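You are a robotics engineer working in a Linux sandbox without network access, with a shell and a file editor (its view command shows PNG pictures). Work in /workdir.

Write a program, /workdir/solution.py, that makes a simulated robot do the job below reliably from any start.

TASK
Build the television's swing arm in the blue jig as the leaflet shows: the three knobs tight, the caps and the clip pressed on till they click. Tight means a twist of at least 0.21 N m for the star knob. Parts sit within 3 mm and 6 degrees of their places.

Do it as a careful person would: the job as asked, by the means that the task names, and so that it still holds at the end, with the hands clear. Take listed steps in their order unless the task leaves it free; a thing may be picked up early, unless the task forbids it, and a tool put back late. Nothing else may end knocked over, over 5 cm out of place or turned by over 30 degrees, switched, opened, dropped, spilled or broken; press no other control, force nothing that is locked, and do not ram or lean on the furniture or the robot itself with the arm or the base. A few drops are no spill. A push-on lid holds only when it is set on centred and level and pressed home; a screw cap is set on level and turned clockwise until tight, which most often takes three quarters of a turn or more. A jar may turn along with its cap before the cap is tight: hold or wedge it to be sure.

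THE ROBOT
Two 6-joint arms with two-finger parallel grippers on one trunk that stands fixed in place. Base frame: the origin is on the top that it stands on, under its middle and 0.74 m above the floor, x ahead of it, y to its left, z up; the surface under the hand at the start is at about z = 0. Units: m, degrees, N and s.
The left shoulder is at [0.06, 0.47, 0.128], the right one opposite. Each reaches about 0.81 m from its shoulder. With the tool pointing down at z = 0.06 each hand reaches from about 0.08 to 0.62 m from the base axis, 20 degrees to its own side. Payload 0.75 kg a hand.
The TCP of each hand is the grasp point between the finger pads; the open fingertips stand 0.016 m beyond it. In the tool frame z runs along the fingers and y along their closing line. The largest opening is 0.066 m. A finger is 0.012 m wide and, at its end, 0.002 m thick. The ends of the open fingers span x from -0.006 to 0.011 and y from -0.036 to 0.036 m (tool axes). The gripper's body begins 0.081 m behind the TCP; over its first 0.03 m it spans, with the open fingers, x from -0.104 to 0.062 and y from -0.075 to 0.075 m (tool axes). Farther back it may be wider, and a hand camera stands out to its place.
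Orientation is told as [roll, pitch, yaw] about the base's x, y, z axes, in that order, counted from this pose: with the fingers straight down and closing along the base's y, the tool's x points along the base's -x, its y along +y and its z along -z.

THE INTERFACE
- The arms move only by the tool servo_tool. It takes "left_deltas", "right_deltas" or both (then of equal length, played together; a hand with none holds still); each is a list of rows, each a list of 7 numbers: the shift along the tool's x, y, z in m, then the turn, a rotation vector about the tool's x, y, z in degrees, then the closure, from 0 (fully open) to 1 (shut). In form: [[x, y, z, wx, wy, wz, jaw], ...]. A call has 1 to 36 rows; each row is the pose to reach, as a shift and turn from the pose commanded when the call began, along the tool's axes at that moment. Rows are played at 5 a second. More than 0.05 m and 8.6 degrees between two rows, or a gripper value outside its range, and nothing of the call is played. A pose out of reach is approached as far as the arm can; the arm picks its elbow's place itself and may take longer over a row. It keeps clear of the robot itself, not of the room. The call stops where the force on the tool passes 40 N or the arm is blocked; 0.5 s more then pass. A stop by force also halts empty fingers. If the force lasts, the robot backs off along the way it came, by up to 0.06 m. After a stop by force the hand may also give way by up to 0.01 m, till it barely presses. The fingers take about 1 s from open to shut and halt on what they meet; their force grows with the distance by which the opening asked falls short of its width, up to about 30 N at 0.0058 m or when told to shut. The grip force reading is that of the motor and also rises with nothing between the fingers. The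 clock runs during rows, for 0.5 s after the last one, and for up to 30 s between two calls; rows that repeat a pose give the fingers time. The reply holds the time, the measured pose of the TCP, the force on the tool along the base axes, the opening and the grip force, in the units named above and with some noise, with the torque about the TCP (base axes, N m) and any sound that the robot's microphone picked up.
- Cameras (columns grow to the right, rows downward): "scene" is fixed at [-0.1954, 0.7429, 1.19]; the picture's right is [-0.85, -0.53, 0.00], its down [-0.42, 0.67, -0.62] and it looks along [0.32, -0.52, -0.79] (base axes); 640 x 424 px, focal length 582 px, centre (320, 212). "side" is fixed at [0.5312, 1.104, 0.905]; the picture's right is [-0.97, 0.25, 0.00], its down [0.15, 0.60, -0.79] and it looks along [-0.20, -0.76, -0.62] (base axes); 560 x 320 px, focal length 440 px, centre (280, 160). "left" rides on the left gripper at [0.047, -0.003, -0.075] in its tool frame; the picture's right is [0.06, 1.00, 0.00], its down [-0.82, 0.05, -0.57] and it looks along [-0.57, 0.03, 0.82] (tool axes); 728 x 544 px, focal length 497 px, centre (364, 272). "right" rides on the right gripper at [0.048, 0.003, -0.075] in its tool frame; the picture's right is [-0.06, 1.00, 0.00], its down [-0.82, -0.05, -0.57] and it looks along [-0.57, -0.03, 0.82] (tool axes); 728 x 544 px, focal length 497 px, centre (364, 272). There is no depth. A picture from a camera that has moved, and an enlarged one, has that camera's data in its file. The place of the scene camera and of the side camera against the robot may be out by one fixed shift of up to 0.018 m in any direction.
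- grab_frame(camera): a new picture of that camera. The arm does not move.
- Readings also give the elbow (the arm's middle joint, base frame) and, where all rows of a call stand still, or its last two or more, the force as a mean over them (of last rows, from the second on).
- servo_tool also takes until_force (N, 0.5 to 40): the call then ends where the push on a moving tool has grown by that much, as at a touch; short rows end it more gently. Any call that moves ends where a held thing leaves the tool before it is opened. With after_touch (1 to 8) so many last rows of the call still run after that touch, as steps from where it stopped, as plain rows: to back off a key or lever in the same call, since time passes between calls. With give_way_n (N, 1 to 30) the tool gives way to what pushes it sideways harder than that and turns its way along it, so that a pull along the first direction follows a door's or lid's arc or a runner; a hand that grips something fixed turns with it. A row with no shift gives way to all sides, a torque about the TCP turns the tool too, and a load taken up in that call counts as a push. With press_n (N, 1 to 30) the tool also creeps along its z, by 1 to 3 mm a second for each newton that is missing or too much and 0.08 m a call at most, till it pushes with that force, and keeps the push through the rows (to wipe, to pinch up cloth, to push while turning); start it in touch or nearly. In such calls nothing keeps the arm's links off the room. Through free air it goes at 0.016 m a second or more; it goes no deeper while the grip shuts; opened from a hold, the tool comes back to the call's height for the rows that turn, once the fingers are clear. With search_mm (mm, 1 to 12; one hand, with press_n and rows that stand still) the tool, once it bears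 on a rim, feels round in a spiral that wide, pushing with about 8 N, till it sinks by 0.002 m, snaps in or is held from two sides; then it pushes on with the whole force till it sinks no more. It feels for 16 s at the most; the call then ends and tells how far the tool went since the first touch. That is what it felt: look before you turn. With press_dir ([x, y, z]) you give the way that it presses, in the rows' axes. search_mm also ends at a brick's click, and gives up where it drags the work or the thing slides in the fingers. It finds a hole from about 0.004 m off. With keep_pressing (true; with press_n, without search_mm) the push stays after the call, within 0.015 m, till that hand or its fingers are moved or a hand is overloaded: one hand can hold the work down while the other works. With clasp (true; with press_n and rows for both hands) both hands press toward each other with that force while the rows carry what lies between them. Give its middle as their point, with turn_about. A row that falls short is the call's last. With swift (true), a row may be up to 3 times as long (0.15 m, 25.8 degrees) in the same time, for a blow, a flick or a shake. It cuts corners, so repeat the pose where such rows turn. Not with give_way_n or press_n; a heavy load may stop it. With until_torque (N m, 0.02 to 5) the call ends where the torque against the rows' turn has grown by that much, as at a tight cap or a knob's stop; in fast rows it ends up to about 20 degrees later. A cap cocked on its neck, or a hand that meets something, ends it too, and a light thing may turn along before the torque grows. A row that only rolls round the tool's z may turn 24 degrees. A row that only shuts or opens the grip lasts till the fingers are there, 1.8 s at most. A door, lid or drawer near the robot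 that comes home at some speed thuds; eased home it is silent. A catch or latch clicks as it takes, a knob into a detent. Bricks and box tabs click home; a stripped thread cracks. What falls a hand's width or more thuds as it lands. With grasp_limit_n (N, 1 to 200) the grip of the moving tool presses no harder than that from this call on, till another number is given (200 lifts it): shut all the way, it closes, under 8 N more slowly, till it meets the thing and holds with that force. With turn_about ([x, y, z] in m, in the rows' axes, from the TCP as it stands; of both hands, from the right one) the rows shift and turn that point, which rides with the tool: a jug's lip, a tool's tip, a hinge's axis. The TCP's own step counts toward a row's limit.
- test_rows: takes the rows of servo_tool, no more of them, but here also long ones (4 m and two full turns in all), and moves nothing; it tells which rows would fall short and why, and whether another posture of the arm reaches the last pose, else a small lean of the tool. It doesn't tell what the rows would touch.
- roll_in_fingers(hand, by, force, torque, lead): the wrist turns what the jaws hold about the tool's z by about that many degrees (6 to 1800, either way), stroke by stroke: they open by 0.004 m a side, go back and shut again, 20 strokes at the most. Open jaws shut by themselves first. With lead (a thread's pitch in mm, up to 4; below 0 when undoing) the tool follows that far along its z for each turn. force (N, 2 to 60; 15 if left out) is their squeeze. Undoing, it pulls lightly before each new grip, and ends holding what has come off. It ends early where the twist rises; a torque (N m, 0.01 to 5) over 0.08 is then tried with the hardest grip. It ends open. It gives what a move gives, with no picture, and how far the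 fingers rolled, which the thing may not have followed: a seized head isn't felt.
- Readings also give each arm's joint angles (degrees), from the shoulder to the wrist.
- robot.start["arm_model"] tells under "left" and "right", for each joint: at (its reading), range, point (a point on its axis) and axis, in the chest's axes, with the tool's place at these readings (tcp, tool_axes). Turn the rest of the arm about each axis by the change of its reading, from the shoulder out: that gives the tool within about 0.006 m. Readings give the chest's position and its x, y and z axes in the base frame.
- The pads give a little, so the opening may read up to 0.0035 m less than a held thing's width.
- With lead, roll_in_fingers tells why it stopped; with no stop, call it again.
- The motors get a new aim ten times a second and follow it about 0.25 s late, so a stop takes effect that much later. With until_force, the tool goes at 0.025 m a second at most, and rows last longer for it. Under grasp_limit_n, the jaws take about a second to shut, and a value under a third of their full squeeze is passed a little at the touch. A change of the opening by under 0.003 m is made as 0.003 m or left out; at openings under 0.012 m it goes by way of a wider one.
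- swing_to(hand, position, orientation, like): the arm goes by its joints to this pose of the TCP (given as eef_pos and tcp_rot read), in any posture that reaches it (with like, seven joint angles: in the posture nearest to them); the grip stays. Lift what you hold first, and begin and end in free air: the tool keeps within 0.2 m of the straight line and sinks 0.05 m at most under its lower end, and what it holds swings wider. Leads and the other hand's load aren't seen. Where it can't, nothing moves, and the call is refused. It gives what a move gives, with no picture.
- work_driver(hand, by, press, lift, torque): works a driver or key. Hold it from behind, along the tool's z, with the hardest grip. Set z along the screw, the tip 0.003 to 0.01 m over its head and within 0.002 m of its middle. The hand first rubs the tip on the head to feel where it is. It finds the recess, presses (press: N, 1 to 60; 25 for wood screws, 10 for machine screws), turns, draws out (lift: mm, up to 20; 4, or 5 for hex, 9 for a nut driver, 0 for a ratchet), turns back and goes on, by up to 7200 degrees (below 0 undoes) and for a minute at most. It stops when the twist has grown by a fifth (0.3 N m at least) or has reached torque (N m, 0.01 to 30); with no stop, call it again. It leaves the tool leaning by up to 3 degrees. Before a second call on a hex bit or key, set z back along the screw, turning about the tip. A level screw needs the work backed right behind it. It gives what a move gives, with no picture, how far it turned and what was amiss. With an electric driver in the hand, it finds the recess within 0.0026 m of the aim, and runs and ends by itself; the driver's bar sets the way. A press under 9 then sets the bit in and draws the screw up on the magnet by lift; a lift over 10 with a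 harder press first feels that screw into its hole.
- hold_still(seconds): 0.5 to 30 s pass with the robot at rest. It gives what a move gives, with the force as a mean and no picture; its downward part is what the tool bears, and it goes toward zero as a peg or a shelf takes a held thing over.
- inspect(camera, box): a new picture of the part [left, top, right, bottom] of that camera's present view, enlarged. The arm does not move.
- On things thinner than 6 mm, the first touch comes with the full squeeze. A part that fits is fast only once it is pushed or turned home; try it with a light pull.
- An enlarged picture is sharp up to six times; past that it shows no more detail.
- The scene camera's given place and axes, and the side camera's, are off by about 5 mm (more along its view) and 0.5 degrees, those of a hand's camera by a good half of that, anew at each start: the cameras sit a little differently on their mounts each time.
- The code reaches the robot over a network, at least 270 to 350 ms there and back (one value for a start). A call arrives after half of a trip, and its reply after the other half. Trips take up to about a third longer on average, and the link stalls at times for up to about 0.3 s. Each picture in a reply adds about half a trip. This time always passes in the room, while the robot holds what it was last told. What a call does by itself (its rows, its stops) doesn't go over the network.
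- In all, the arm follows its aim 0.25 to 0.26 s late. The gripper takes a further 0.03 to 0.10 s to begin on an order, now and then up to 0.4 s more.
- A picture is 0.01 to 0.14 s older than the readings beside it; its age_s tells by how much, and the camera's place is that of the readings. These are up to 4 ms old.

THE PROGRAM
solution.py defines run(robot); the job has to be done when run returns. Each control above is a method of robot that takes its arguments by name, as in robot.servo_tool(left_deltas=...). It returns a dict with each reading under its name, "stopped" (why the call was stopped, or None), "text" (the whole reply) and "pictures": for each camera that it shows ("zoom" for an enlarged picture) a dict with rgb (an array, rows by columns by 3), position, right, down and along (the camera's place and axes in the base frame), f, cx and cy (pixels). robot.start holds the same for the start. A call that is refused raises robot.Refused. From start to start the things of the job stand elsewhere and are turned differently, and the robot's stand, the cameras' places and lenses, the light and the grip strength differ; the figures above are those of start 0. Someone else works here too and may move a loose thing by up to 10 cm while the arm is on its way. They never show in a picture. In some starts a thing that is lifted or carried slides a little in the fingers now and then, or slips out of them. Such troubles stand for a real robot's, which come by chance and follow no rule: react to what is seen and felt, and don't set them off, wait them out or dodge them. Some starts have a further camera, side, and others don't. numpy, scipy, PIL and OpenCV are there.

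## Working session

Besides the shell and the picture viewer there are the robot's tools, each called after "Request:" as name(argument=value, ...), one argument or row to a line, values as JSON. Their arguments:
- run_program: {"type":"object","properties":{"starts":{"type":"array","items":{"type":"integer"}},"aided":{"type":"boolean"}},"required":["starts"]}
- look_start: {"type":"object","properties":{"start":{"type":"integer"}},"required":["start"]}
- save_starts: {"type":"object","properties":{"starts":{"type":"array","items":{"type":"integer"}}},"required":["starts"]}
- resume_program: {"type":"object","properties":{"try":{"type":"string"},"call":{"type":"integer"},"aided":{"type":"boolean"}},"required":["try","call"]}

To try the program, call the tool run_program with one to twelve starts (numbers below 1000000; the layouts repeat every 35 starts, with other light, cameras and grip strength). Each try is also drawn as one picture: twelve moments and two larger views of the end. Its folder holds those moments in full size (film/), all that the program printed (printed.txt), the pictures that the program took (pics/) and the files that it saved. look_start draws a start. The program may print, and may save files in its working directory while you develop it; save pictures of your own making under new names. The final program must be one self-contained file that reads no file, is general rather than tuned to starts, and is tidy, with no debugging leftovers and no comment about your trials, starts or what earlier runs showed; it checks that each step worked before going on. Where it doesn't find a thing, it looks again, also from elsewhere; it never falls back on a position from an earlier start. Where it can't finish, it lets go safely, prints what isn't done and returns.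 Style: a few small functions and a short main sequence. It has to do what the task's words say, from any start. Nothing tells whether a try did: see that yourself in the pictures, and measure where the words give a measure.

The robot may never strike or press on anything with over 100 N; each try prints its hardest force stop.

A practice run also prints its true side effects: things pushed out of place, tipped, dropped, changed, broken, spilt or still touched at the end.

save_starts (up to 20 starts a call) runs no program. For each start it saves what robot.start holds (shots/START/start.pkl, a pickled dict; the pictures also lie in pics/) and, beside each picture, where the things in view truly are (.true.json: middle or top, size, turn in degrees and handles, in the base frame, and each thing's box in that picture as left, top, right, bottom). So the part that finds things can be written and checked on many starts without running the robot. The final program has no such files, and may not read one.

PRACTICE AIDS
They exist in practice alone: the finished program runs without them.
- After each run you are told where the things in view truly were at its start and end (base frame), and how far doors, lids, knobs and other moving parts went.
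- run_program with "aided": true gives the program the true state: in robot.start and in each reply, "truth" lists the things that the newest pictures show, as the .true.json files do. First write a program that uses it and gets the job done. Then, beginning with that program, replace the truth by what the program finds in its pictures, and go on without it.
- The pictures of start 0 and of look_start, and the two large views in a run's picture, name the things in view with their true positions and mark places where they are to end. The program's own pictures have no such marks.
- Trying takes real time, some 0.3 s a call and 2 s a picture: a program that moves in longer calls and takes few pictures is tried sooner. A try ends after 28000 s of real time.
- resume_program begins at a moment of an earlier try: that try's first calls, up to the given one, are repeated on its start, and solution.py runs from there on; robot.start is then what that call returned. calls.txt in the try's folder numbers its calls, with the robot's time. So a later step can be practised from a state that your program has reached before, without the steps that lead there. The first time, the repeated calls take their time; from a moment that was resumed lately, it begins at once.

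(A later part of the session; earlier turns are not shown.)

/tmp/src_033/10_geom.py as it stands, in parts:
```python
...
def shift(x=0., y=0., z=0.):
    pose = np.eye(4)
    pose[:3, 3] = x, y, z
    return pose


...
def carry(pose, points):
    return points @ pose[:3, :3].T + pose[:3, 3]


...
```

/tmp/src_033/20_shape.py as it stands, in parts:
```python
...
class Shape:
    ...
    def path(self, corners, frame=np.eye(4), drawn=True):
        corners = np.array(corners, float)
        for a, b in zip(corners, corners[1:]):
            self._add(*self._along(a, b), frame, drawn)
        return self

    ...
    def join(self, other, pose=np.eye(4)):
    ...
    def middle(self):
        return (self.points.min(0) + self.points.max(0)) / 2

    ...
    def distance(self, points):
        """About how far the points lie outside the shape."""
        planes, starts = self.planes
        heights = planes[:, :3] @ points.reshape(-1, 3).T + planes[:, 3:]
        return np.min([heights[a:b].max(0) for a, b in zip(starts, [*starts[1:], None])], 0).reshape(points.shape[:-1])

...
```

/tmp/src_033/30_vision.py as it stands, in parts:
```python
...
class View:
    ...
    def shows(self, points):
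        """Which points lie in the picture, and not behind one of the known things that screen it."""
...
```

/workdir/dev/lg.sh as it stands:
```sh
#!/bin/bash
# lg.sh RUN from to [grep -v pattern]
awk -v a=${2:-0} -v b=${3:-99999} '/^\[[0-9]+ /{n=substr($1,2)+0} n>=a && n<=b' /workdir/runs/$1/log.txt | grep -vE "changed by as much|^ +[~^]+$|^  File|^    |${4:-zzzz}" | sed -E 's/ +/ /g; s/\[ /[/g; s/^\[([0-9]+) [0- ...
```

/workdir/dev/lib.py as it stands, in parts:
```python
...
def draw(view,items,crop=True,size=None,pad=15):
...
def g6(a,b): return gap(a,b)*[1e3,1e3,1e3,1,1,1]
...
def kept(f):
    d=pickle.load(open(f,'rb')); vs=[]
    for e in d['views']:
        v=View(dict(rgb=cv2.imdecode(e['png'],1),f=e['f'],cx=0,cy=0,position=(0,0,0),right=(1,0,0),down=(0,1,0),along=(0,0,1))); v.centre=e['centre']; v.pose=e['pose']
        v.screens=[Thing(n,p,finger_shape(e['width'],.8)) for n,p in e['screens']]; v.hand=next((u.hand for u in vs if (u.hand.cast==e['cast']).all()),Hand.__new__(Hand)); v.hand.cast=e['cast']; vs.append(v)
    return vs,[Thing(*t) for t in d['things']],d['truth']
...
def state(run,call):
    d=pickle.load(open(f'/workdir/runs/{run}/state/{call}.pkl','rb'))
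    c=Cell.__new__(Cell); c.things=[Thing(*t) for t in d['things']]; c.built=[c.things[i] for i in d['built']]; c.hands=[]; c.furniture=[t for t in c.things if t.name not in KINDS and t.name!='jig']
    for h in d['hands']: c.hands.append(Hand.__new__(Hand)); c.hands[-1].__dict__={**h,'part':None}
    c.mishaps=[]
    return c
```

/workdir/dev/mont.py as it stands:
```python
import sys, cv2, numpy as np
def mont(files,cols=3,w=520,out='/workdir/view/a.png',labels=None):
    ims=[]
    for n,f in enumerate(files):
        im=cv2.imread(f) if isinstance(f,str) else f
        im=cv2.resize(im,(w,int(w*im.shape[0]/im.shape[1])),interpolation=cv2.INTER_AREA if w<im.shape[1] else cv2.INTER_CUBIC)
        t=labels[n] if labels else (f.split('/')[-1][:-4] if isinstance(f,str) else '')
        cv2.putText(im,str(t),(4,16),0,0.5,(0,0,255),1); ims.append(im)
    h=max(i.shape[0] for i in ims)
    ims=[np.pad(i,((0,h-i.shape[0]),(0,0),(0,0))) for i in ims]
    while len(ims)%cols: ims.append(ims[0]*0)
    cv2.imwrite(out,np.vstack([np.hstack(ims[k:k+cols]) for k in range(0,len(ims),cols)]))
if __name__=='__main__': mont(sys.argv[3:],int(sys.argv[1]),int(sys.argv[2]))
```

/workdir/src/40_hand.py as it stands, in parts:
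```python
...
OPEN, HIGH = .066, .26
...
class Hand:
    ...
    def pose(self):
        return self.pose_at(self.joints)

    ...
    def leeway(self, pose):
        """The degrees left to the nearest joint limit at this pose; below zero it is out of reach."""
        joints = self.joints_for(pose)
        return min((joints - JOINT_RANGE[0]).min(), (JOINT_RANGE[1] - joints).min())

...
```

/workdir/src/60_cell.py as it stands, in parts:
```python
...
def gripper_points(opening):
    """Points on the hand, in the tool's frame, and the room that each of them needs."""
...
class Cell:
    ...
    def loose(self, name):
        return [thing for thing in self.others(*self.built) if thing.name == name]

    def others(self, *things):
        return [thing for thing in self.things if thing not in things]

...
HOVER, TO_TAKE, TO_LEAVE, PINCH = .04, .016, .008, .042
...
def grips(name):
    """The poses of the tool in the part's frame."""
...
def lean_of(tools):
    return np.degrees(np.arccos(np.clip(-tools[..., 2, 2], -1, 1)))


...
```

```bash
cd /workdir && cat src/70_handle.py; cat dev/lib.py; dev/lg.sh 041_start90 915 975 | cut -c1-200 | head -60
```

```text
# ---------------------------------------------------------------- taking and leaving

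def sight(cell, hand, thing, pose, grip):
    """Takes the hand to just behind the grip and looks whether, and exactly how, the thing lies there."""
    hand.opening = OPEN
    cell.travel(hand, pose @ grip @ shift(z=-HOVER))
    view = cell.look(hand, thing)
    seen, _ = max((slide(view, thing.shape, spun(thing.shape, pose, yaw), .012) for yaw in (0, -3, 3)), key=second)
    seen, score = best_fit([view], thing.shape, seen, (2, 2, 2, .5, .5, 4))
    SHOW('take', view, [(thing.shape, seen)], score, g6(pose, seen))  #D
    if score < .45:
        raise Lost(thing)
    thing.move_to(seen)


def seize(hand, thing, grip):
    """Comes down on the thing and grips it."""
    tool, floor = thing.pose @ grip, min(0, carry(thing.pose, thing.shape.points)[:, 2].min()) - MM
    tool = shift(z=max(0, floor - carry(tool, gripper_points(0)[0])[:, 2].min())) @ tool
    hand.opening = opening_for(thing.name, TO_TAKE)
    if not hand.descend(tool, (.02, .005), 2 * MM) or norm(gap(tool, hand.pose)[:3]) > .0065:
        LOG('missed', g6(tool, hand.pose))  #D
        raise Trouble(f"the {hand.side} hand does not get at the {thing.name}")
    hand.gripped = hand.set_jaws(0)
    LOG('width', hand.width, g6(tool, hand.pose))  #D
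    if not -.005 < hand.width - opening_for(thing.name, 0) < .004:
        hand.set_jaws(hand.width + TO_TAKE)
        raise Lost(thing)
    hand.part, hand.held = thing, inv(hand.pose) @ thing.pose
    hand.held = shift(y=-carry(hand.held, np.array(GRIPS[thing.name][0]) * MM)[1]) @ hand.held


def take(cell, step):
    sight(cell, step.hand, step.thing, step.start, step.grip)
    seize(step.hand, step.thing, step.grip)
    step.hand.rise(HOVER)


def sight_held(hand, view):
    """Measures how the part sits in the fingers, in which it may have slid. Tells whether it shows there."""
    guess, fits = hand.pose @ hand.held, []
    for give in (1, 2.5, 5):
        if all(score < .5 for _, score in fits):
            pose, score = best_fit([view], hand.part.shape, guess, (2 * give, .4, 2 * give, 1, 5 * give, 2), hand.pose @ PAD)
            fits.append((pose, score - .02 * (give - 1)))
    pose, score = max(fits, key=second)
    SHOW('held', view, [(hand.part.shape, pose)], score, g6(hand.held, inv(hand.pose) @ pose))  #D
    TRUE(hand.part.name, pose[:3, 3])  #D
    if score > .3:
        hand.held = inv(hand.pose) @ pose
        hand.part.move_to(pose)
    return score > .3


def leave(hand, thing):
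    """Opens the fingers a little and rises."""
    hand.part = None
    thing.move_to(hand.pose @ hand.held)
    hand.set_jaws(opening_for(thing.name, TO_LEAVE))
    hand.rise(HOVER)


def lay_down(cell, hand, end):
    thing = hand.part
    cell.travel(hand, shift(z=HOVER) @ end @ inv(hand.held))
    sight_held(hand, cell.look(hand, thing))
    hand.descend(shift(z=-MM) @ end @ inv(hand.held), (.02, .006), 3 * MM)
    LOG('laid', g6(end, hand.pose @ hand.held))  #D
    leave(hand, thing)
    thing.move_to(end)


def let_go(cell, hand):
    """Lays down what the hand holds: as it usually lies if the hand can do that, and else as it hangs."""
    thing, rests = hand.part, rest_poses(cell, hand.part)
    ends = [(pose @ turn(z=yaw), 0) for pose in rests for yaw in range(0, 360, KINDS[thing.name].period or 20)]
    ends += [(shift(*carry(pose, thing.shape.middle)[:2]) @ turn(z=yaw) @ lying(thing.name, rotation_of(thing.pose)), -3)
             for pose in rests[::3] for yaw in range(0, 360, 45)]
    hold = best_tool(cell, hand, thing, [(end @ inv(hand.held), own) for end, own in ends], opening_for(thing.name, TO_LEAVE))
    LOG('let go', thing.name, hold and hold.worth)  #D
    if hold:
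        lay_down(cell, hand, hold.pose @ hand.held)
    else:
        cell.travel(hand, shift(z=-.1) @ hand.home)
        hand.lower(.14, 10)
        leave(hand, thing)


def plan_turn_over(cell, plate):
    """The best hand, grip and tool poses to pinch the plate by an edge and to set it down aslant, tab up."""
    rests = [(pose, max([hold.worth for hold in holds(cell, plate, pose, 360).values()], default=-99))
             for pose in rest_poses(cell, plate)]
    plans = []
    for hand, (angle, half), side in itertools.product(cell.hands, ((0, 48), (180, 48), (90, 57), (-90, 57)), (90, -90)):
        hinge = SHEET_MIDDLE @ turn(x=angle) @ at(z=-half)
        pinches = {skew: hinge @ at(0, 0, 2 * half - 11) @ turn(y=skew) @ turn(z=side) @ DOWN @ inv(PAD) for skew in range(0, 51, 10)}
        starts = [(plate.pose @ pinch, -(skew / 25) ** 2) for skew, pinch in pinches.items()]
        ends = [(shift(z=.002) @ pose @ hinge @ turn(y=-slant) @ inv(hinge) @ pinches[0], worth - slant / 10)
                for pose, worth in rests for slant in (28, 36, 48)]
        start = best_tool(cell, hand, plate, starts, PINCH)
        end = start and best_tool(cell, hand, plate, ends, OPEN)
        if end:
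            plans.append((start.worth + end.worth, hand, pinches[0], start.pose, end.pose))
    if not plans:
        raise Trouble("no hand can turn the plate over")
    LOG('turn over', [(round(p[0], 1), p[1].side, round(lean_of(p[3])), round(lean_of(p[4]))) for p in plans])  #D
    return max(plans, key=first)[1:]


def turn_over(cell, plate):
    """Turns a plate over that lies on its tab."""
    hand, grip, start, end = plan_turn_over(cell, plate)
    hand.opening = PINCH
    cell.travel(hand, start @ shift(z=-HOVER))
    SHOW('pinch', cell.look(hand, plate), [(plate.shape, plate.pose)], hand.joints)  #D
    for back in (.02, 0):
        hand.glide(start @ shift(z=-back))
    LOG('pinch', g6(start, hand.pose), hand.force)  #D
    if hand.set_jaws(0) < MM:
        hand.set_jaws(PINCH)
        raise Lost(plate)
    LOG('width', hand.width, g6(start, hand.pose), hand.force)  #D
    hand.part, hand.held, hand.gripped = plate, inv(grip), 0
    hand.follow(hand.ascent(hand.pose, .13), .2)
    SHOW('pinched', cell.look(hand, plate), [(plate.shape, plate.pose)], hand.width)  #D
    cell.travel(hand, shift(z=HOVER) @ end)
    hand.descend(end, (.02, .006), 4 * MM)
    SHOW('slant', cell.look(hand, plate), [(plate.shape, plate.pose)], hand.width, hand.force)  #D
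    hand.part = None
    hand.set_jaws(OPEN)
    hand.glide(hand.pose @ shift(z=-HOVER))
    cell.find_again(plate)


import glob, pickle, json, sys, os, time
sys.path.insert(0,'/workdir/dev')
for f in sorted(glob.glob('/workdir/src/*.py')): exec(compile(open(f).read(),f,'exec'))
from mont import mont
LOG=SHOW=TRUE=lambda *a,**k:None
np.set_printoptions(suppress=True,linewidth=200,precision=4)
def load(run):
    start,L=pickle.load(open(f'/workdir/runs/{run}/log.pkl','rb')); V={}
    for l in L:
        if l[0] in('snap','zoom'):
            r=l[4] if l[0]=='snap' else l[3]; p=dict(list(r['pictures'].values())[0]); p['rgb']=cv2.imread(f'/workdir/runs/{run}/{l[2]}.png')[...,::-1].copy()
            v=View(p); v.cam=l[1]; v.name=l[2]; v.read=l[3]; v.truth=r.get('truth'); V[l[2]]=v
    return start,V
def draw(view,items,crop=True,size=None,pad=15):
    pts=[view.trace(view.lines(s,T),T)[0] for s,T in items]; allp=np.concatenate(pts); H,W=view.rgb.shape[:2]
    x0,y0,w,h=0,0,W,H
    if crop and len(allp):
        c=(allp.min(0)+allp.max(0))/2; e=(allp.max(0)-allp.min(0))+2*pad; w=max(e[0],e[1]*4/3); h=w*3/4; x0,y0=c[0]-w/2,c[1]-h/2
    k=(size or 728)/w
    im=cv2.warpAffine(np.ascontiguousarray(view.rgb[...,::-1]),np.array([[k,0,-x0*k],[0,k,-y0*k]]),(int(w*k+.5),int(h*k+.5)),flags=cv2.INTER_CUBIC)
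    im=(255*(im/255.)**.7).astype(np.uint8)
    for p,col in zip(pts,[(0,255,0),(255,0,255),(255,255,0),(0,255,255)]*9):
        for u,v in p: cv2.circle(im,(int((u-x0)*k*16),int((v-y0)*k*16)),10,col,-1,cv2.LINE_AA,4)
    return im
def refine(make,par,free,obs,rounds=(3,2,1.5,1,1)):
    """obs: list of [view,pose,slack]; joint fit of shape parameters and per-view poses"""
    from scipy.spatial import cKDTree
    par=dict(par); p0=dict(par); prior=[o[1].copy() for o in obs]; n=len(free)
    for sp in rounds:
        cache={}
        N=n+6*len(obs); A=np.eye(N); b=np.zeros(N); A[:n,:n]/=4; b[:n]=-np.array([par[k]-p0[k] for k in free])/4; sc=[]
        for i,(v,T,sl) in enumerate(obs):
            kw=getattr(v,'kw',{})
            if str(kw) not in cache: cache[str(kw)]=make(**{**par,**kw}),[make(**{**par,**kw,k:par[k]+.05}) for k in free]
            S,Sd=cache[str(kw)]; ln=v.lines(S,T)
            if len(ln[0])<8: sc.append(0); continue
            J,off,w=edge_terms(v,ln,T,sp); scale=np.array(sl)*([MM]*3+[np.pi/180]*3); Jp=np.zeros((len(off),n)); sc.append(w.mean())
            for j,D in enumerate(Sd):
                P,t=D.outline(carry(inv(T),v.pose[:3,3])); _,idx=cKDTree(np.c_[P,t*.01]).query(np.c_[ln[0],ln[1]*.01])
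                d=P[idx]-ln[0]; tm=unit(t[idx]+ln[1]); d-=tm*(d*tm).sum(1,keepdims=True); d[norm(d,axis=1)>.4*MM]=0
                Jp[:,j]=(J[:,:3]*d).sum(1)/.05
            Jf=np.c_[Jp,J*scale]; ix=np.r_[:n,n+6*i:n+6*i+6]
            A[np.ix_(ix,ix)]+=Jf.T*w@Jf; b[ix]+=Jf.T*w@off
            b[ix[n:]]-=gap(np.eye(4),inv(prior[i])@T)/MM**np.array([1,1,1,0,0,0])/sl
        x=np.linalg.solve(A,b)
        for j,k in enumerate(free): par[k]+=x[j]
        for i,o in enumerate(obs):
            s=x[n+6*i:n+6*i+6]*o[2]; o[1]=o[1]@shift(*s[:3]*MM)@turn(*s[3:])
    print({k:round(float(par[k]),2) for k in free},np.round(sc[:12],2))
    return par

import inspect
def defaults(f): return {k:p.default for k,p in inspect.signature(f).parameters.items()}
DOWN_=turn(y=180)
def tool_of(r,side):
    T=shift(*r[side+'_eef_pos']); T[:3,:3]=Rotation.from_euler('xyz',r[side+'_tcp_rot'],degrees=True).as_matrix(); return T@DOWN_
def g6(a,b): return gap(a,b)*[1e3,1e3,1e3,1,1,1]
def load_survey(run):
    out,truth=pickle.load(open(f'/workdir/runs/{run}/survey.pkl','rb')); hands=[]; views={}
    for side,o in out.items():
        h=Hand.__new__(Hand); h.side=side; h.shoulder=o.get('shoulder',np.array([.06,.47 if side=='left' else -.47,.128])); h.flaws=np.zeros(12); h.drift=np.eye(4); h.eye=h.mount=o['mount']; h.part=None; h.width=OPEN
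        vs=[]
        for png,j in o['views']:
            v=View(dict(rgb=cv2.imdecode(png,1),f=o.get('f',497),cx=364,cy=272,position=(0,0,0),right=(1,0,0),down=(0,1,0),along=(0,0,1)))
            v.joints=j; v.fingers=finger_shape(OPEN,.8); v.hand=h; vs.append(h.placed(v))
        h.joints=j; hands.append(h); views[h]=vs
    return hands,views,truth
def calibrated(run):
    hands,V,truth=load_survey(run); views=sum(V.values(),[])
    for h in hands: find_eye(h,V[h]); [h.placed(v) for v in V[h]]
    return hands,views,find_jig(hands,views),truth
def mosaic(views,frame=np.eye(4),xr=(-.15,.85),yr=(-1,1),res=.003):
    G=np.mgrid[xr[1]:xr[0]:-res,yr[1]:yr[0]:-res,0:1].transpose(1,2,3,0)[:,:,0]; G=carry(frame,G); im=np.zeros(G.shape,np.uint8); best=np.full(G.shape[:2],9.)
    for v in views:
        d=norm(G-v.pose[:3,3],axis=2); ok=d<best; ok[ok]=v.shows(G[ok]); c,r=v.project(G[ok]).round().astype(int).T; im[ok]=v.rgb[r,c,::-1]; best[ok]=d[ok]
    return im
RUNS=['011_start%d'%k for k in(0,3,5,8,11,12,21,22)]+['010_start16','010_start26']
def offline_cell(run):
    f=f'/tmp/cell_{run}.pkl'
    if not os.path.exists(f):
        views,furn,truth=surveyed(run); hands=[views[0].hand,views[-1].hand]; x=([h.__dict__ for h in hands],[(t.name,t.pose) for t in find_things(views,furn)]); pickle.dump(x,open(f,'wb'))
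    hs,ts=pickle.load(open(f,'rb')); c=Cell.__new__(Cell); c.hands=[Hand.__new__(Hand) for _ in hs]
    for h,d in zip(c.hands,hs): h.__dict__=d; h.home=shift(.3, h.shoulder[1] * .95, HIGH) @ DOWN
    c.things=[Thing(*t) for t in ts]; c.built=c.things[:1]; c.mishaps=[]; return c
def surveyed(run):
    """calibrated views (cached), furniture, truth"""
    f=f'/tmp/cal_{run}.pkl'; hands,V,truth=load_survey(run); views=sum(V.values(),[])
    if not os.path.exists(f):
        for h in hands: find_eye(h,V[h]); [h.placed(v) for v in V[h]]
        furn=find_furniture(hands,views,find_jig(hands,views)); pickle.dump(([(h.flaws,h.eye,h.cast) for h in hands],[(t.name,t.pose) for t in furn]),open(f,'wb'))
    hs,ts=pickle.load(open(f,'rb'))
    for h,d in zip(hands,hs): h.flaws,h.eye,h.cast=d; [h.placed(v) for v in V[h]]
    return views,[Thing(*t) for t in ts],truth
def kept(f):
    d=pickle.load(open(f,'rb')); vs=[]
    for e in d['views']:
        v=View(dict(rgb=cv2.imdecode(e['png'],1),f=e['f'],cx=0,cy=0,position=(0,0,0),right=(1,0,0),down=(0,1,0),along=(0,0,1))); v.centre=e['centre']; v.pose=e['pose']
        v.screens=[Thing(n,p,finger_shape(e['width'],.8)) for n,p in e['screens']]; v.hand=next((u.hand for u in vs if (u.hand.cast==e['cast']).all()),Hand.__new__(Hand)); v.hand.cast=e['cast']; vs.append(v)
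    return vs,[Thing(*t) for t in d['things']],d['truth']
def first_state(run):
    fs=sorted(glob.glob(f'/workdir/runs/{run}/state/*.pkl'),key=lambda f:int(os.path.basename(f)[:-4]))
    return [Thing(*t) for t in pickle.load(open(fs[0],'rb'))['things']] if fs else offline_cell(run).things
def state(run,call):
    d=pickle.load(open(f'/workdir/runs/{run}/state/{call}.pkl','rb'))
    c=Cell.__new__(Cell); c.things=[Thing(*t) for t in d['things']]; c.built=[c.things[i] for i in d['built']]; c.hands=[]; c.furniture=[t for t in c.things if t.name not in KINDS and t.name!='jig']
    for h in d['hands']: c.hands.append(Hand.__new__(Hand)); c.hands[-1].__dict__={**h,'part':None}
    c.mishaps=[]
    return c
915 twist 0.43 -8.4764
918 vantage [(0, 0, 2.0)]
920 a_stack 0.3654 [-1. -0.9 -0.1 0.3 -0.1 -0.7]
920 b_sits 0.7562 [-0.4 -0.6 0.1 -2.4 1.9 -17.1] [0.76, 0.76, 0.75]
920 TRUE star knob [0.352, -0.08, 0.134] 42.0 tilt 0 [0.125, 0.143] ERR [-0.1 -3.4 0.5]
920 SAVED 15 built
920 TROUBLE no hand can bring the plate to its place
920 TROUBLE no hand can bring the plate to its place
920 TROUBLE no hand can bring the plate to its place
920 TROUBLE no hand can bring the plate to its place
971 board []
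971 rack [([0.437, 0.357, 0.012], 0.76)]
971 clip [([0.192, 0.196, 0.008], 0.8)]
971 cap [([0.514, 0.041, 0.006], 0.96), ([0.126, -0.042, 0.007], 0.94)]
971 plate [([0.448, 0.277, 0.019], 0.74)]
971 board [([0.285, -0.363, 0.009], 0.76)]
971 washers [0. 0. 0. 0. 0.01 0. ]
971 washers [0. 0. 0. 0.01 0. 0. ]
971 TROUBLE no plate is in sight
971 TROUBLE no hand can bring the plate to its place
971 TROUBLE no hand can bring the plate to its place
971 TROUBLE no hand can bring the plate to its place
971 TROUBLE no hand can bring the plate to its place
971 Traceback (most recent call last):
<run_path>.Trouble: no hand can bring the plate to its place
```

View /workdir/runs/041_start90/film.png

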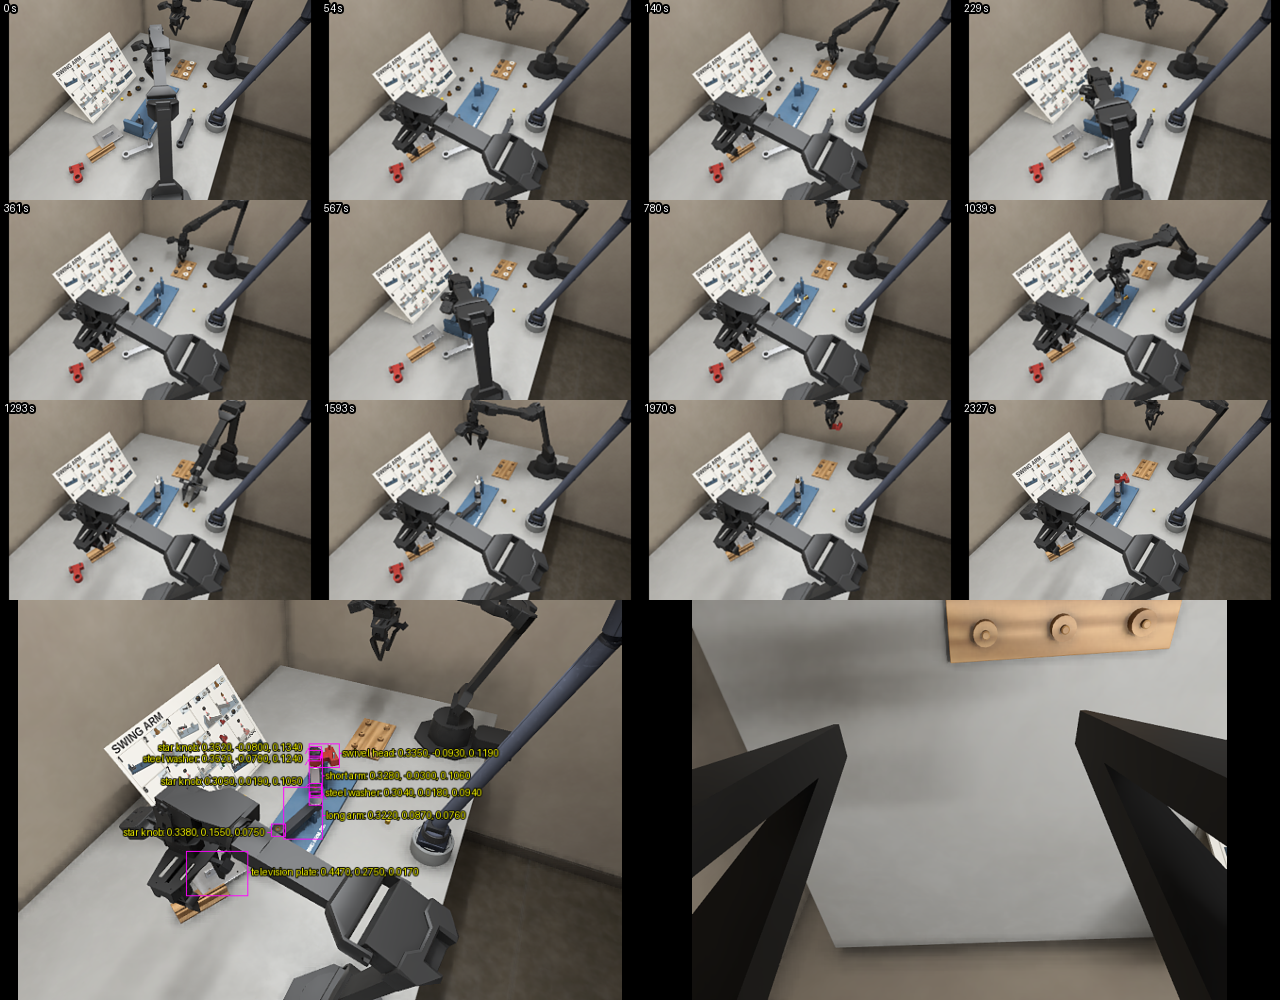

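```bash
cd /workdir && ls runs | grep -E 'start(20|55)$'; grep -E ' plate \[' runs/041_start90/log.txt; cat > /tmp/p1.py <<'E'
import sys; sys.path.insert(0,'/workdir/dev')
from lib import *
c=state('041_start90',920)
for t in c.things:
    if t not in c.built[1:]: print(t.name,t.middle.round(3),g6(np.eye(4),t.pose).round(0))
p=c.loose('plate')[0]; print(p.pose)
vs,ts,truth=kept('/workdir/runs/041_start90/views/971.pkl')
print([t for t in truth if 'plate' in t['name']])
ims=[draw(v,[(p.shape,p.pose)],True,500,90) for v in vs if v.shows(p.middle[None]).all()]
print(len(ims))
for i,im in enumerate(ims[:9]): cv2.imwrite(f'/tmp/i{i}.png',im)
os.system('python3 /workdir/dev/mont.py 3 500 '+' '.join(f'/tmp/i{i}.png' for i in range(min(9,len(ims)))))
tools=p.pose@grips('plate')
for k,tool in enumerate(tools):
    for h in c.hands[:1]:
        pts,needs=gripper_points(OPEN)
        ways=[tool,shift(z=HOVER)@tool,tool@shift(z=-HOVER)]
        P=np.concatenate([carry(w,pts) for w in ways]); N=np.tile(needs,3)
        print(k,round(lean_of(tool)),round(tool[2,1],2),[round(h.leeway(w)) for w in ways],round((carry(tool,pts)[:,2]-needs).min(),4),{t.name:round((t.distance(P)-N).min(),3) for t in c.others(p) if (t.distance(P)-N).min()<.005})
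E
python3 /tmp/p1.py
```

```text
024_start20
[55 99s] plate [([0.447, 0.28, 0.017], 0.73)]
[611 1444s] plate [([0.447, 0.28, 0.017], 0.71)]
[678 1609s] plate [([0.449, 0.278, 0.017], 0.71)]
[971 2327s] plate [([0.448, 0.277, 0.019], 0.74)]
pole [0.   0.   0.35] [0. 0. 0. 0. 0. 0.]
arm's foot [0.06  0.47  0.082] [ 60. 470.   0.   0.   0.   0.]
arm's foot [ 0.06  -0.47   0.082] [  60. -470.    0.    0.    0.    0.]
bench [ 0.936 -0.704  0.45 ] [366.  13.   0.  -0.  -0. -90.]
leaflet [0.694 0.032 0.135] [548.  38.   3.   0.  -1.  -2.]
jig [0.325 0.028 0.055] [339. 158.   0.  -0.  -0. -90.]
board [ 0.287 -0.362  0.009] [ 287. -362.   -0.    1.   -0.   90.]
rack [0.441 0.355 0.012] [430. 361.   1.   0.  -0. 151.]
clip [0.192 0.196 0.007] [192. 196.   7.  80.  62. -80.]
cap [0.514 0.041 0.007] [514.  41.   0.  -0.  -0.  -7.]
cap [ 0.125 -0.041  0.004] [125. -41.  -2.  -0.  -0.   8.]
plate [0.449 0.278 0.017] [442. 281.  22.  22.  92. -20.]
[[-0.0583  0.439   0.8966  0.4417]
 [ 0.0352  0.8985 -0.4376  0.2811]
 [-0.9977  0.006  -0.0678  0.0216]
 [ 0.      0.      0.      1.    ]]
[{'name': 'television plate', 'centre': [0.447, 0.275, 0.017], 'size': [0.026, 0.114, 0.096], 'yaw': 151.0, 'tilt': 95, 'foot_top_z': [0.0, 0.034]}]
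4
0 79 -0.01 [-41, -44, -42] -0.0258 {'leaflet': np.float64(-0.085)}
1 74 -0.01 [-37, -41, -38] -0.0175 {'leaflet': np.float64(-0.069)}
2 69 -0.01 [-34, -37, -35] -0.0091 {'leaflet': np.float64(-0.082)}
3 64 -0.01 [-30, -34, -32] -0.0004 {'leaflet': np.float64(-0.065)}
4 59 -0.01 [-24, -31, -29] 0.0084 {'leaflet': np.float64(-0.052)}
5 54 -0.01 [-12, -18, -25] 0.014 {'leaflet': np.float64(-0.042)}
6 49 -0.01 [-6, -10, -22] 0.014 {'leaflet': np.float64(-0.022)}
7 44 -0.01 [-6, -6, -13] 0.0141 {'leaflet': np.float64(-0.009)}
8 39 -0.01 [-6, -6, -6] 0.0142 {}
9 34 -0.01 [-6, -6, -6] 0.0144 {}
10 29 -0.01 [-6, -6, -6] 0.0147 {}
11 24 -0.01 [-6, -6, -6] 0.015 {}
12 19 -0.01 [-6, -6, -6] 0.0154 {}
13 14 -0.01 [-6, -6, -6] 0.0158 {}
14 9 -0.01 [-6, -6, -6] 0.0162 {}
15 4 -0.01 [-6, -6, -6] 0.0168 {}
16 1 -0.01 [-6, -6, -6] 0.0171 {}
17 6 -0.01 [-6, -6, -6] 0.0167 {}
18 11 -0.01 [-5, -6, -5] 0.0164 {}
19 16 -0.01 [-5, -5, -5] 0.0161 {'jig': np.float64(0.004)}
20 21 -0.01 [-4, -5, -4] 0.0159 {'jig': np.float64(0.003)}
21 26 -0.01 [-3, -4, -4] 0.0157 {'jig': np.float64(0.004)}
22 31 -0.01 [0, -3, -2] 0.0156 {}
23 36 -0.01 [-7, 0, -2] 0.0155 {}
24 41 -0.01 [-9, -7, -10] 0.0155 {}
25 46 -0.01 [-7, -9, -5] 0.0069 {'jig': np.float64(0.005), 'rack': np.float64(0.005)}
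26 51 -0.01 [-11, -6, -9] -0.0062 {'rack': np.float64(0.002)}
27 56 -0.01 [-12, -10, -11] -0.0191 {'rack': np.float64(-0.001)}
28 61 -0.01 [-13, -12, -12] -0.0317 {'rack': np.float64(-0.004)}
29 66 -0.01 [-13, -13, -13] -0.044 {'rack': np.float64(-0.006)}
30 71 -0.01 [-14, -13, -13] -0.0559 {'rack': np.float64(-0.006)}
```

View /workdir/view/a.png

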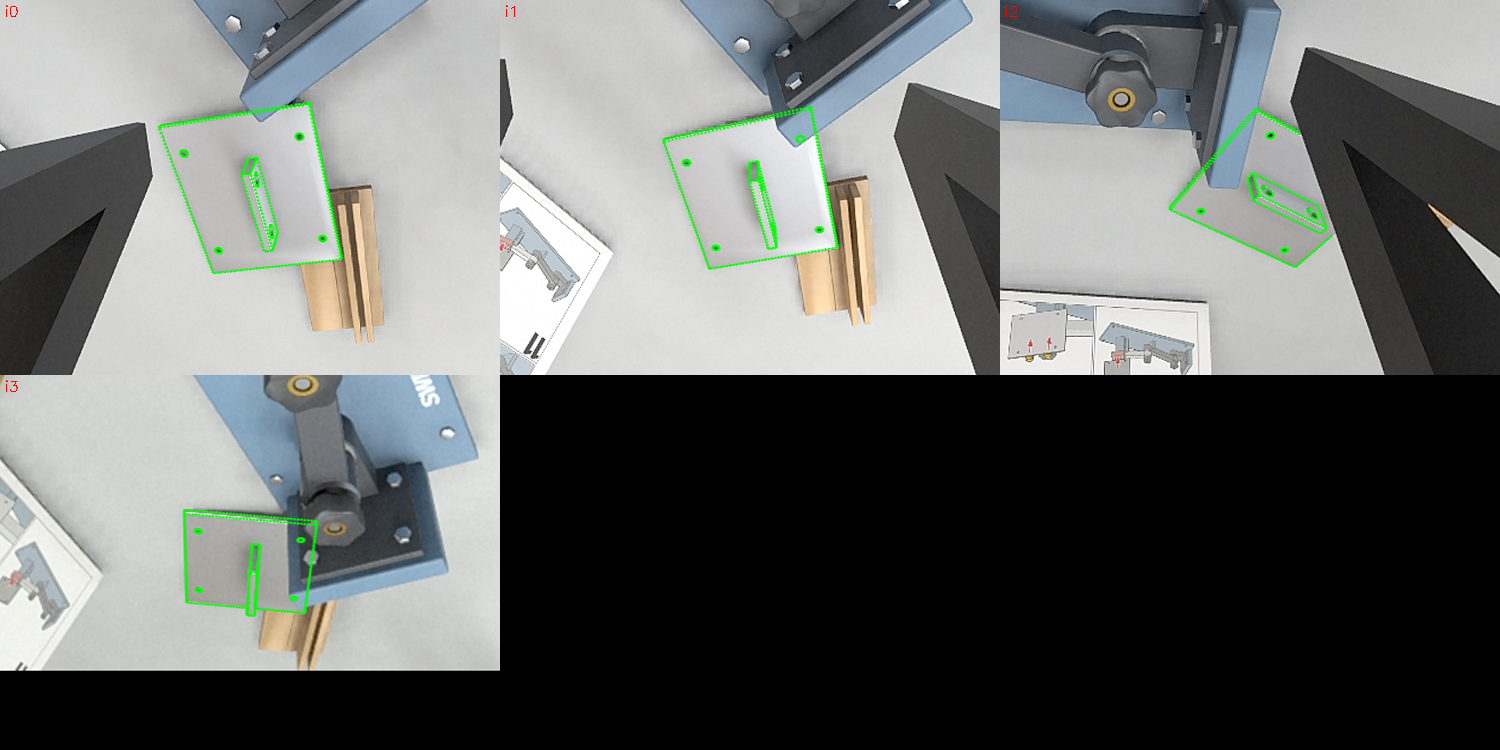

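```bash
cd /workdir && cat src/40_hand.py
```

```text
# ---------------------------------------------------------------- the arms

DOWN = turn(y=180)
TIP, PAD = at(4, 0, 15.5), at(2.5, 0, 10.5)
OPEN, HIGH = .066, .26
UPPER_ARM, FOREARM, WRIST = (.05955, .3), .3, .1997
JOINT_RANGE = np.array([[-140, -75, 22, -165, 12, -170], [140, 66, 160, 165, 122, 170]])
TRAIL = np.array([[.17, 1.5, .35, .2, .7, .15], [-.17, .1, -.55, -.2, .1, -.15]])  # turning back, turning on
JOINT_STEP = np.array([5., 3.5, 5., 8., 8., 8.])


def forward(joints):
    """The tool's pose from the shoulder."""
    waist, shoulder, elbow, roll, bend, twist = joints
    return (turn(z=waist) @ turn(y=shoulder) @ shift(UPPER_ARM[0], 0, UPPER_ARM[1]) @ turn(y=elbow - 90)
            @ shift(FOREARM) @ turn(x=roll) @ turn(y=bend) @ turn(x=twist) @ shift(WRIST) @ turn(y=90))


def inverse(pose):
    """The joint angles for a tool pose from the shoulder; out of reach, the elbow comes out straight."""
    wrist = pose[:3, 3] - WRIST * pose[:3, 2]
    upper, crank, span = np.hypot(*UPPER_ARM), np.arctan2(*UPPER_ARM), norm(wrist)
    spread = np.arccos(np.clip([(upper ** 2 + span ** 2 - FOREARM ** 2) / (2 * upper * span),
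                                (upper ** 2 + FOREARM ** 2 - span ** 2) / (2 * upper * FOREARM)], -1, 1))
    waist, shoulder, elbow = np.degrees([np.arctan2(wrist[1], wrist[0]),
                                         np.arctan2(norm(wrist[:2]), wrist[2]) - spread[0] - crank,
                                         np.pi - spread[1] + crank])
    rest = turn(y=90 - shoulder - elbow) @ turn(z=-waist) @ pose
    return np.r_[waist, shoulder, elbow, np.degrees([np.arctan2(rest[1, 2], -rest[2, 2]),
                                                     np.arccos(np.clip(rest[0, 2], -1, 1)),
                                                     np.arctan2(rest[0, 1], -rest[0, 0])])]


class Hand:
    """One arm. Poses are true ones: the readings put right by the arm's flaws."""

    def __init__(self, robot, side):
        self.robot, self.side = robot, side
        self.shoulder = np.add(robot.start["chest position"], robot.start["arm_model"][side]["point"][1])
        self.flaws, self.cast = np.zeros(12), np.ones(3)
        self.home = shift(.3, self.shoulder[1] * .95, HIGH) @ DOWN
        self.part = self.held = self.gripped = None
        self.opening, self.sounds = OPEN, ""
        self.note(robot.start)
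        self.aim = self.joints - (0, 0, 0, 0, .4, 0)
        self.first_view = View(robot.grab_frame(camera=side)["pictures"][side])
        self.eye = self.mount = inv(shift(*self.shoulder) @ forward(self.joints)) @ self.first_view.pose

    def note(self, reply):
        pose = shift(*(reply[self.side + "_eef_pos"] - self.shoulder))
        pose[:3, :3] = Rotation.from_euler("xyz", reply[self.side + "_tcp_rot"], degrees=True).as_matrix()
        self.joints, self.width = inverse(pose @ DOWN), reply[self.side + "_width"]
        self.force = np.array(reply[self.side + "_ft_force"])  #D
        self.twist = reply[self.side + "_moment"][2]
        self.sounds += reply["text"].partition("heard:")[2].partition("\n")[0]
        return reply

    def pose_at(self, joints):
        return shift(*(self.shoulder + self.flaws[6:9] * MM)) @ forward(joints + self.flaws[:6])

    def joints_for(self, pose):
        return inverse(shift(*-(self.shoulder + self.flaws[6:9] * MM)) @ pose) - self.flaws[:6]

    @property
    def pose(self):
        return self.pose_at(self.joints)

    @property
    def away(self):
        return norm(gap(self.pose, self.home)[:3]) > .05

    def oddness(self):
        """The flaws, and the error that they leave at rest, in units of what is usual."""
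        rest = inverse(shift(.3, 0, .08) @ DOWN)
        error = (forward(rest + self.flaws[:6]) - forward(rest))[:3, 3] / MM + self.flaws[6:9]
        return np.r_[self.flaws[:6] / (.7, .7, .7, 3, 3, 3), error / 4, self.flaws[9:] / .4]

    def leeway(self, pose):
        """The degrees left to the nearest joint limit at this pose; below zero it is out of reach."""
        joints = self.joints_for(pose)
        return min((joints - JOINT_RANGE[0]).min(), (JOINT_RANGE[1] - joints).min())

    def nearest(self, pose):
        """What comes of the pose when the joints keep to their ranges."""
        return self.pose_at(np.clip(self.joints_for(pose), *JOINT_RANGE))

    def raised(self, pose, height):
        """The joint angles that lift the pose to the height, drawn in and tipped as far as their ranges ask."""
        inward, start = unit((self.shoulder - pose[:3, 3]) * (1, 1, 0)), self.joints_for(pose)
        least, most = np.minimum(JOINT_RANGE[0], start), np.maximum(JOINT_RANGE[1], start)
        ways = (self.joints_for(shift(*(UP * max(height - pose[2, 3], 0) + inward * pull)) @ pose) for pull in np.arange(0, .2, .003))
        return np.clip(next((joints for joints in ways if joints[2] >= least[2]), start), least, most)

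    def ascent(self, pose, height):
        """The joint angles of the way from the pose up to the height."""
        return [self.raised(pose, level) for level in (*np.arange(pose[2, 3], height - .005, .015), height)]

    def rise(self, depth):
        return self.follow(self.ascent(self.pose, self.pose[2, 3] + depth), .5)

    def look(self):
        view = View(self.robot.grab_frame(camera=self.side)["pictures"][self.side])
        view.joints = self.joints = inverse(shift(*-self.shoulder) @ view.pose @ inv(self.mount))
        view.hand, view.fingers = self, finger_shape(self.width, .8)
        return self.placed(view)

    def preview(self, pose):
        """A view that tells what would be in sight with the hand at this pose."""
        view = copy.copy(self.first_view)
        view.joints, view.fingers = self.joints_for(pose), finger_shape(self.width, 3)
        return self.placed(view)

    def placed(self, view):
        """Gives a picture of this hand the camera pose that is now believed in."""
        tool = self.pose_at(view.joints)
        view.pose, view.screens = tool @ turn(*self.flaws[9:]) @ self.eye, [Thing("fingers", tool, view.fingers)]
        return view

    def play(self, aims, **options):
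        """One call of servo_tool through these joint angles."""
        back = inv(forward(self.aim))
        rows = [[*gap(np.eye(4), back @ forward(aim)).tolist(), float(1 - self.opening / OPEN)] for aim in aims]
        try:
            reply = self.note(self.robot.servo_tool(**{self.side + "_deltas": rows}, **options))
        except self.robot.Refused as refusal:
            raise Trouble(f"a move was refused ({refusal})") from refusal
        self.aim = self.joints if reply["stopped"] else aims[-1]
        if self.part:
            self.part.move_to(self.pose @ self.held)
            if "left the tool" in reply["text"] or self.width < self.gripped - .006:
                thing, self.part = self.part, None
                raise Lost(thing)
        return reply

    def line(self, start, goal):
        count = int(max(abs(gap(start, goal)) / ([.015] * 3 + [5] * 3))) + 1
        return [self.joints_for(nudged(start, gap(start, goal) * k / count)) for k in range(1, count + 1)]

    def rows_along(self, route, pace, trail):
        """Aims that lead through the route's joint angles, easing in and out, and ahead of the joints' friction."""
        route = np.array([self.joints, *route])
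        leads = [self.aim - self.joints]
        for step in np.diff(route, axis=0):
            share = np.minimum(abs(step) / .3, 1)
            leads.append(leads[-1] * (1 - share) - share * np.where(step > 0, trail[1], trail[0]))
        aims = route + leads
        poses = [forward(aim) for aim in aims]
        steps = np.array([gap(a, b) for a, b in zip(poses, poses[1:])])
        cost = np.c_[abs(np.diff(aims, axis=0)) / JOINT_STEP, norm(steps[:, :3], axis=1) / .042,
                     norm(steps[:, 3:], axis=1) / 7.8].max(1) + 1e-6
        ease = np.arange(int(cost.sum() / pace + min(2.9, 1 + cost.sum() / pace))) + 1
        speeds = np.minimum(np.minimum(ease, ease[::-1]), 2.5)
        marks = np.cumsum(speeds) / speeds.sum() * cost.sum()
        return np.array([np.interp(marks, np.r_[0, np.cumsum(cost)], column) for column in aims.T]).T, leads[-1]

    def follow(self, route, pace=1., free=True, tries=3):
        """Goes through the route; tells whether no stop came. A free move also shows where the aim truly lies."""
        trail = TRAIL.copy()
        trail[0, 1] += np.interp(norm(forward(route[-1])[:2, 3]), (.47, .55), (0, .3))
        aims, lead = self.rows_along(route, pace, trail)
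        for row in range(0, len(aims), 21):
            stop = self.play(aims[row:row + 21])["stopped"]
            if stop:  # A stretched arm's friction can pass for a push.
                rest = route[np.argmin(norm(route - self.joints, axis=1)):]
                return tries > 1 and "force" in stop and self.joints[2] < 55 and self.follow(rest, pace * .7, free, tries - 1)
        if free:
            trailing = np.isclose(-lead, trail, atol=.02).any(0) & (pace < .3)
            self.aim = np.where(trailing, self.joints + lead, np.clip(self.aim, *(self.joints - trail)))
        return True

    def swing(self, goal):
        """Goes to the pose by the joints."""
        if not any(self.follow(np.linspace(self.joints, self.joints_for(goal), 13)[1:], pace) for pace in (1, .5, .3)):
            raise Trouble(f"the {self.side} arm is held up")

    def glide(self, goal, free=True):
        """Goes straight and slowly to the pose."""
        if self.leeway(goal) < -4:
            raise Trouble(f"the {self.side} hand does not reach")
        return self.follow(self.line(self.pose, goal), .2, free)

    def nod(self, depth):
        """The turn of the shoulder that sinks the hand by the depth. It moves in jerks, so it does best alone."""
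        return np.eye(6)[1] * np.degrees(depth / norm(self.pose[:2, 3] - self.shoulder[:2]))

    def dip(self, height):
        """Sinks to the height, if it is above it; tells whether no stop came."""
        return all(self.pose[2, 3] < height + MM or self.follow([self.joints + self.nod(self.pose[2, 3] - height)], .2)
                   for _ in range(3))

    def descend(self, goal, heights, allowed=1.5 * MM):
        """Comes down to the pose in stages, each of which makes up for the last one's miss; tells whether it got there."""
        top = shift(z=-heights[-1]) @ self.pose_at(self.joints_for(goal) - self.nod(heights[-1]))
        if not all(self.glide(shift(z=height) @ top) for height in heights):
            return False
        LOG('  stage', g6(top, self.pose))  #D
        for growth in (1, 1.5):
            miss = gap(top, self.pose)
            if norm(miss[:2]) > allowed * growth and miss[2] > 2 * MM:
                self.glide(shift(*.3 * miss[:2], min(miss[2], heights[-1])) @ top)
                LOG('  again', g6(top, self.pose))  #D
        return norm(gap(top, self.pose)[:2]) < allowed + 4 * MM and self.dip(goal[2, 3])

    def wiggle(self, depth):
        """Sinks by the depth while the wrist makes small circles."""
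        shares = np.linspace(0, 1, 31)[1:, None]
        aims = self.aim + shares * self.nod(depth)
        aims[:, 3:5] += np.tile(circle(5)[:, :2], (6, 1)) * np.degrees(.0028 / WRIST) * np.minimum(.4 + .7 * shares, 7 - 7 * shares)
        self.play(aims)

    def lower(self, depth, force):
        """Goes straight down by the depth, or until it bears with about that force."""
        aims = [inverse(shift(z=-down) @ forward(self.aim)) for down in np.linspace(0, depth, int(abs(depth) / .004) + 2)]
        self.play(aims[1:], until_force=force)

    def press(self, force, seconds=2., **options):
        """Pushes straight down. A last small step ends in a stop, which takes the push off."""
        direction = -forward(self.aim)[2, :3]
        reply = self.play([self.aim] * int(5 * seconds), press_n=force, press_dir=direction.tolist(), **options)
        LOG('  pressed', self.pose[:3, 3] * 1000, self.force, reply.get(self.side + '_mean force'))  #D
        for _ in range(4):
            if not reply["stopped"]:
                reply = self.play([inverse(shift(z=-.003) @ forward(self.aim))], until_force=.5)
                LOG('  eased', self.pose[:3, 3] * 1000, self.force)  #D

    def roll(self, angle, step=20., **options):
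        """Turns the hand clockwise about its own axis. Gives the reply."""
        return self.play(np.linspace(self.aim, self.aim + (0, 0, 0, 0, 0, angle), int(abs(angle) / step) + 2)[1:], **options)

    def set_jaws(self, opening, **options):
        self.opening = min(max(opening, 0.), OPEN)
        self.play([self.aim], **options)
        return self.width
```

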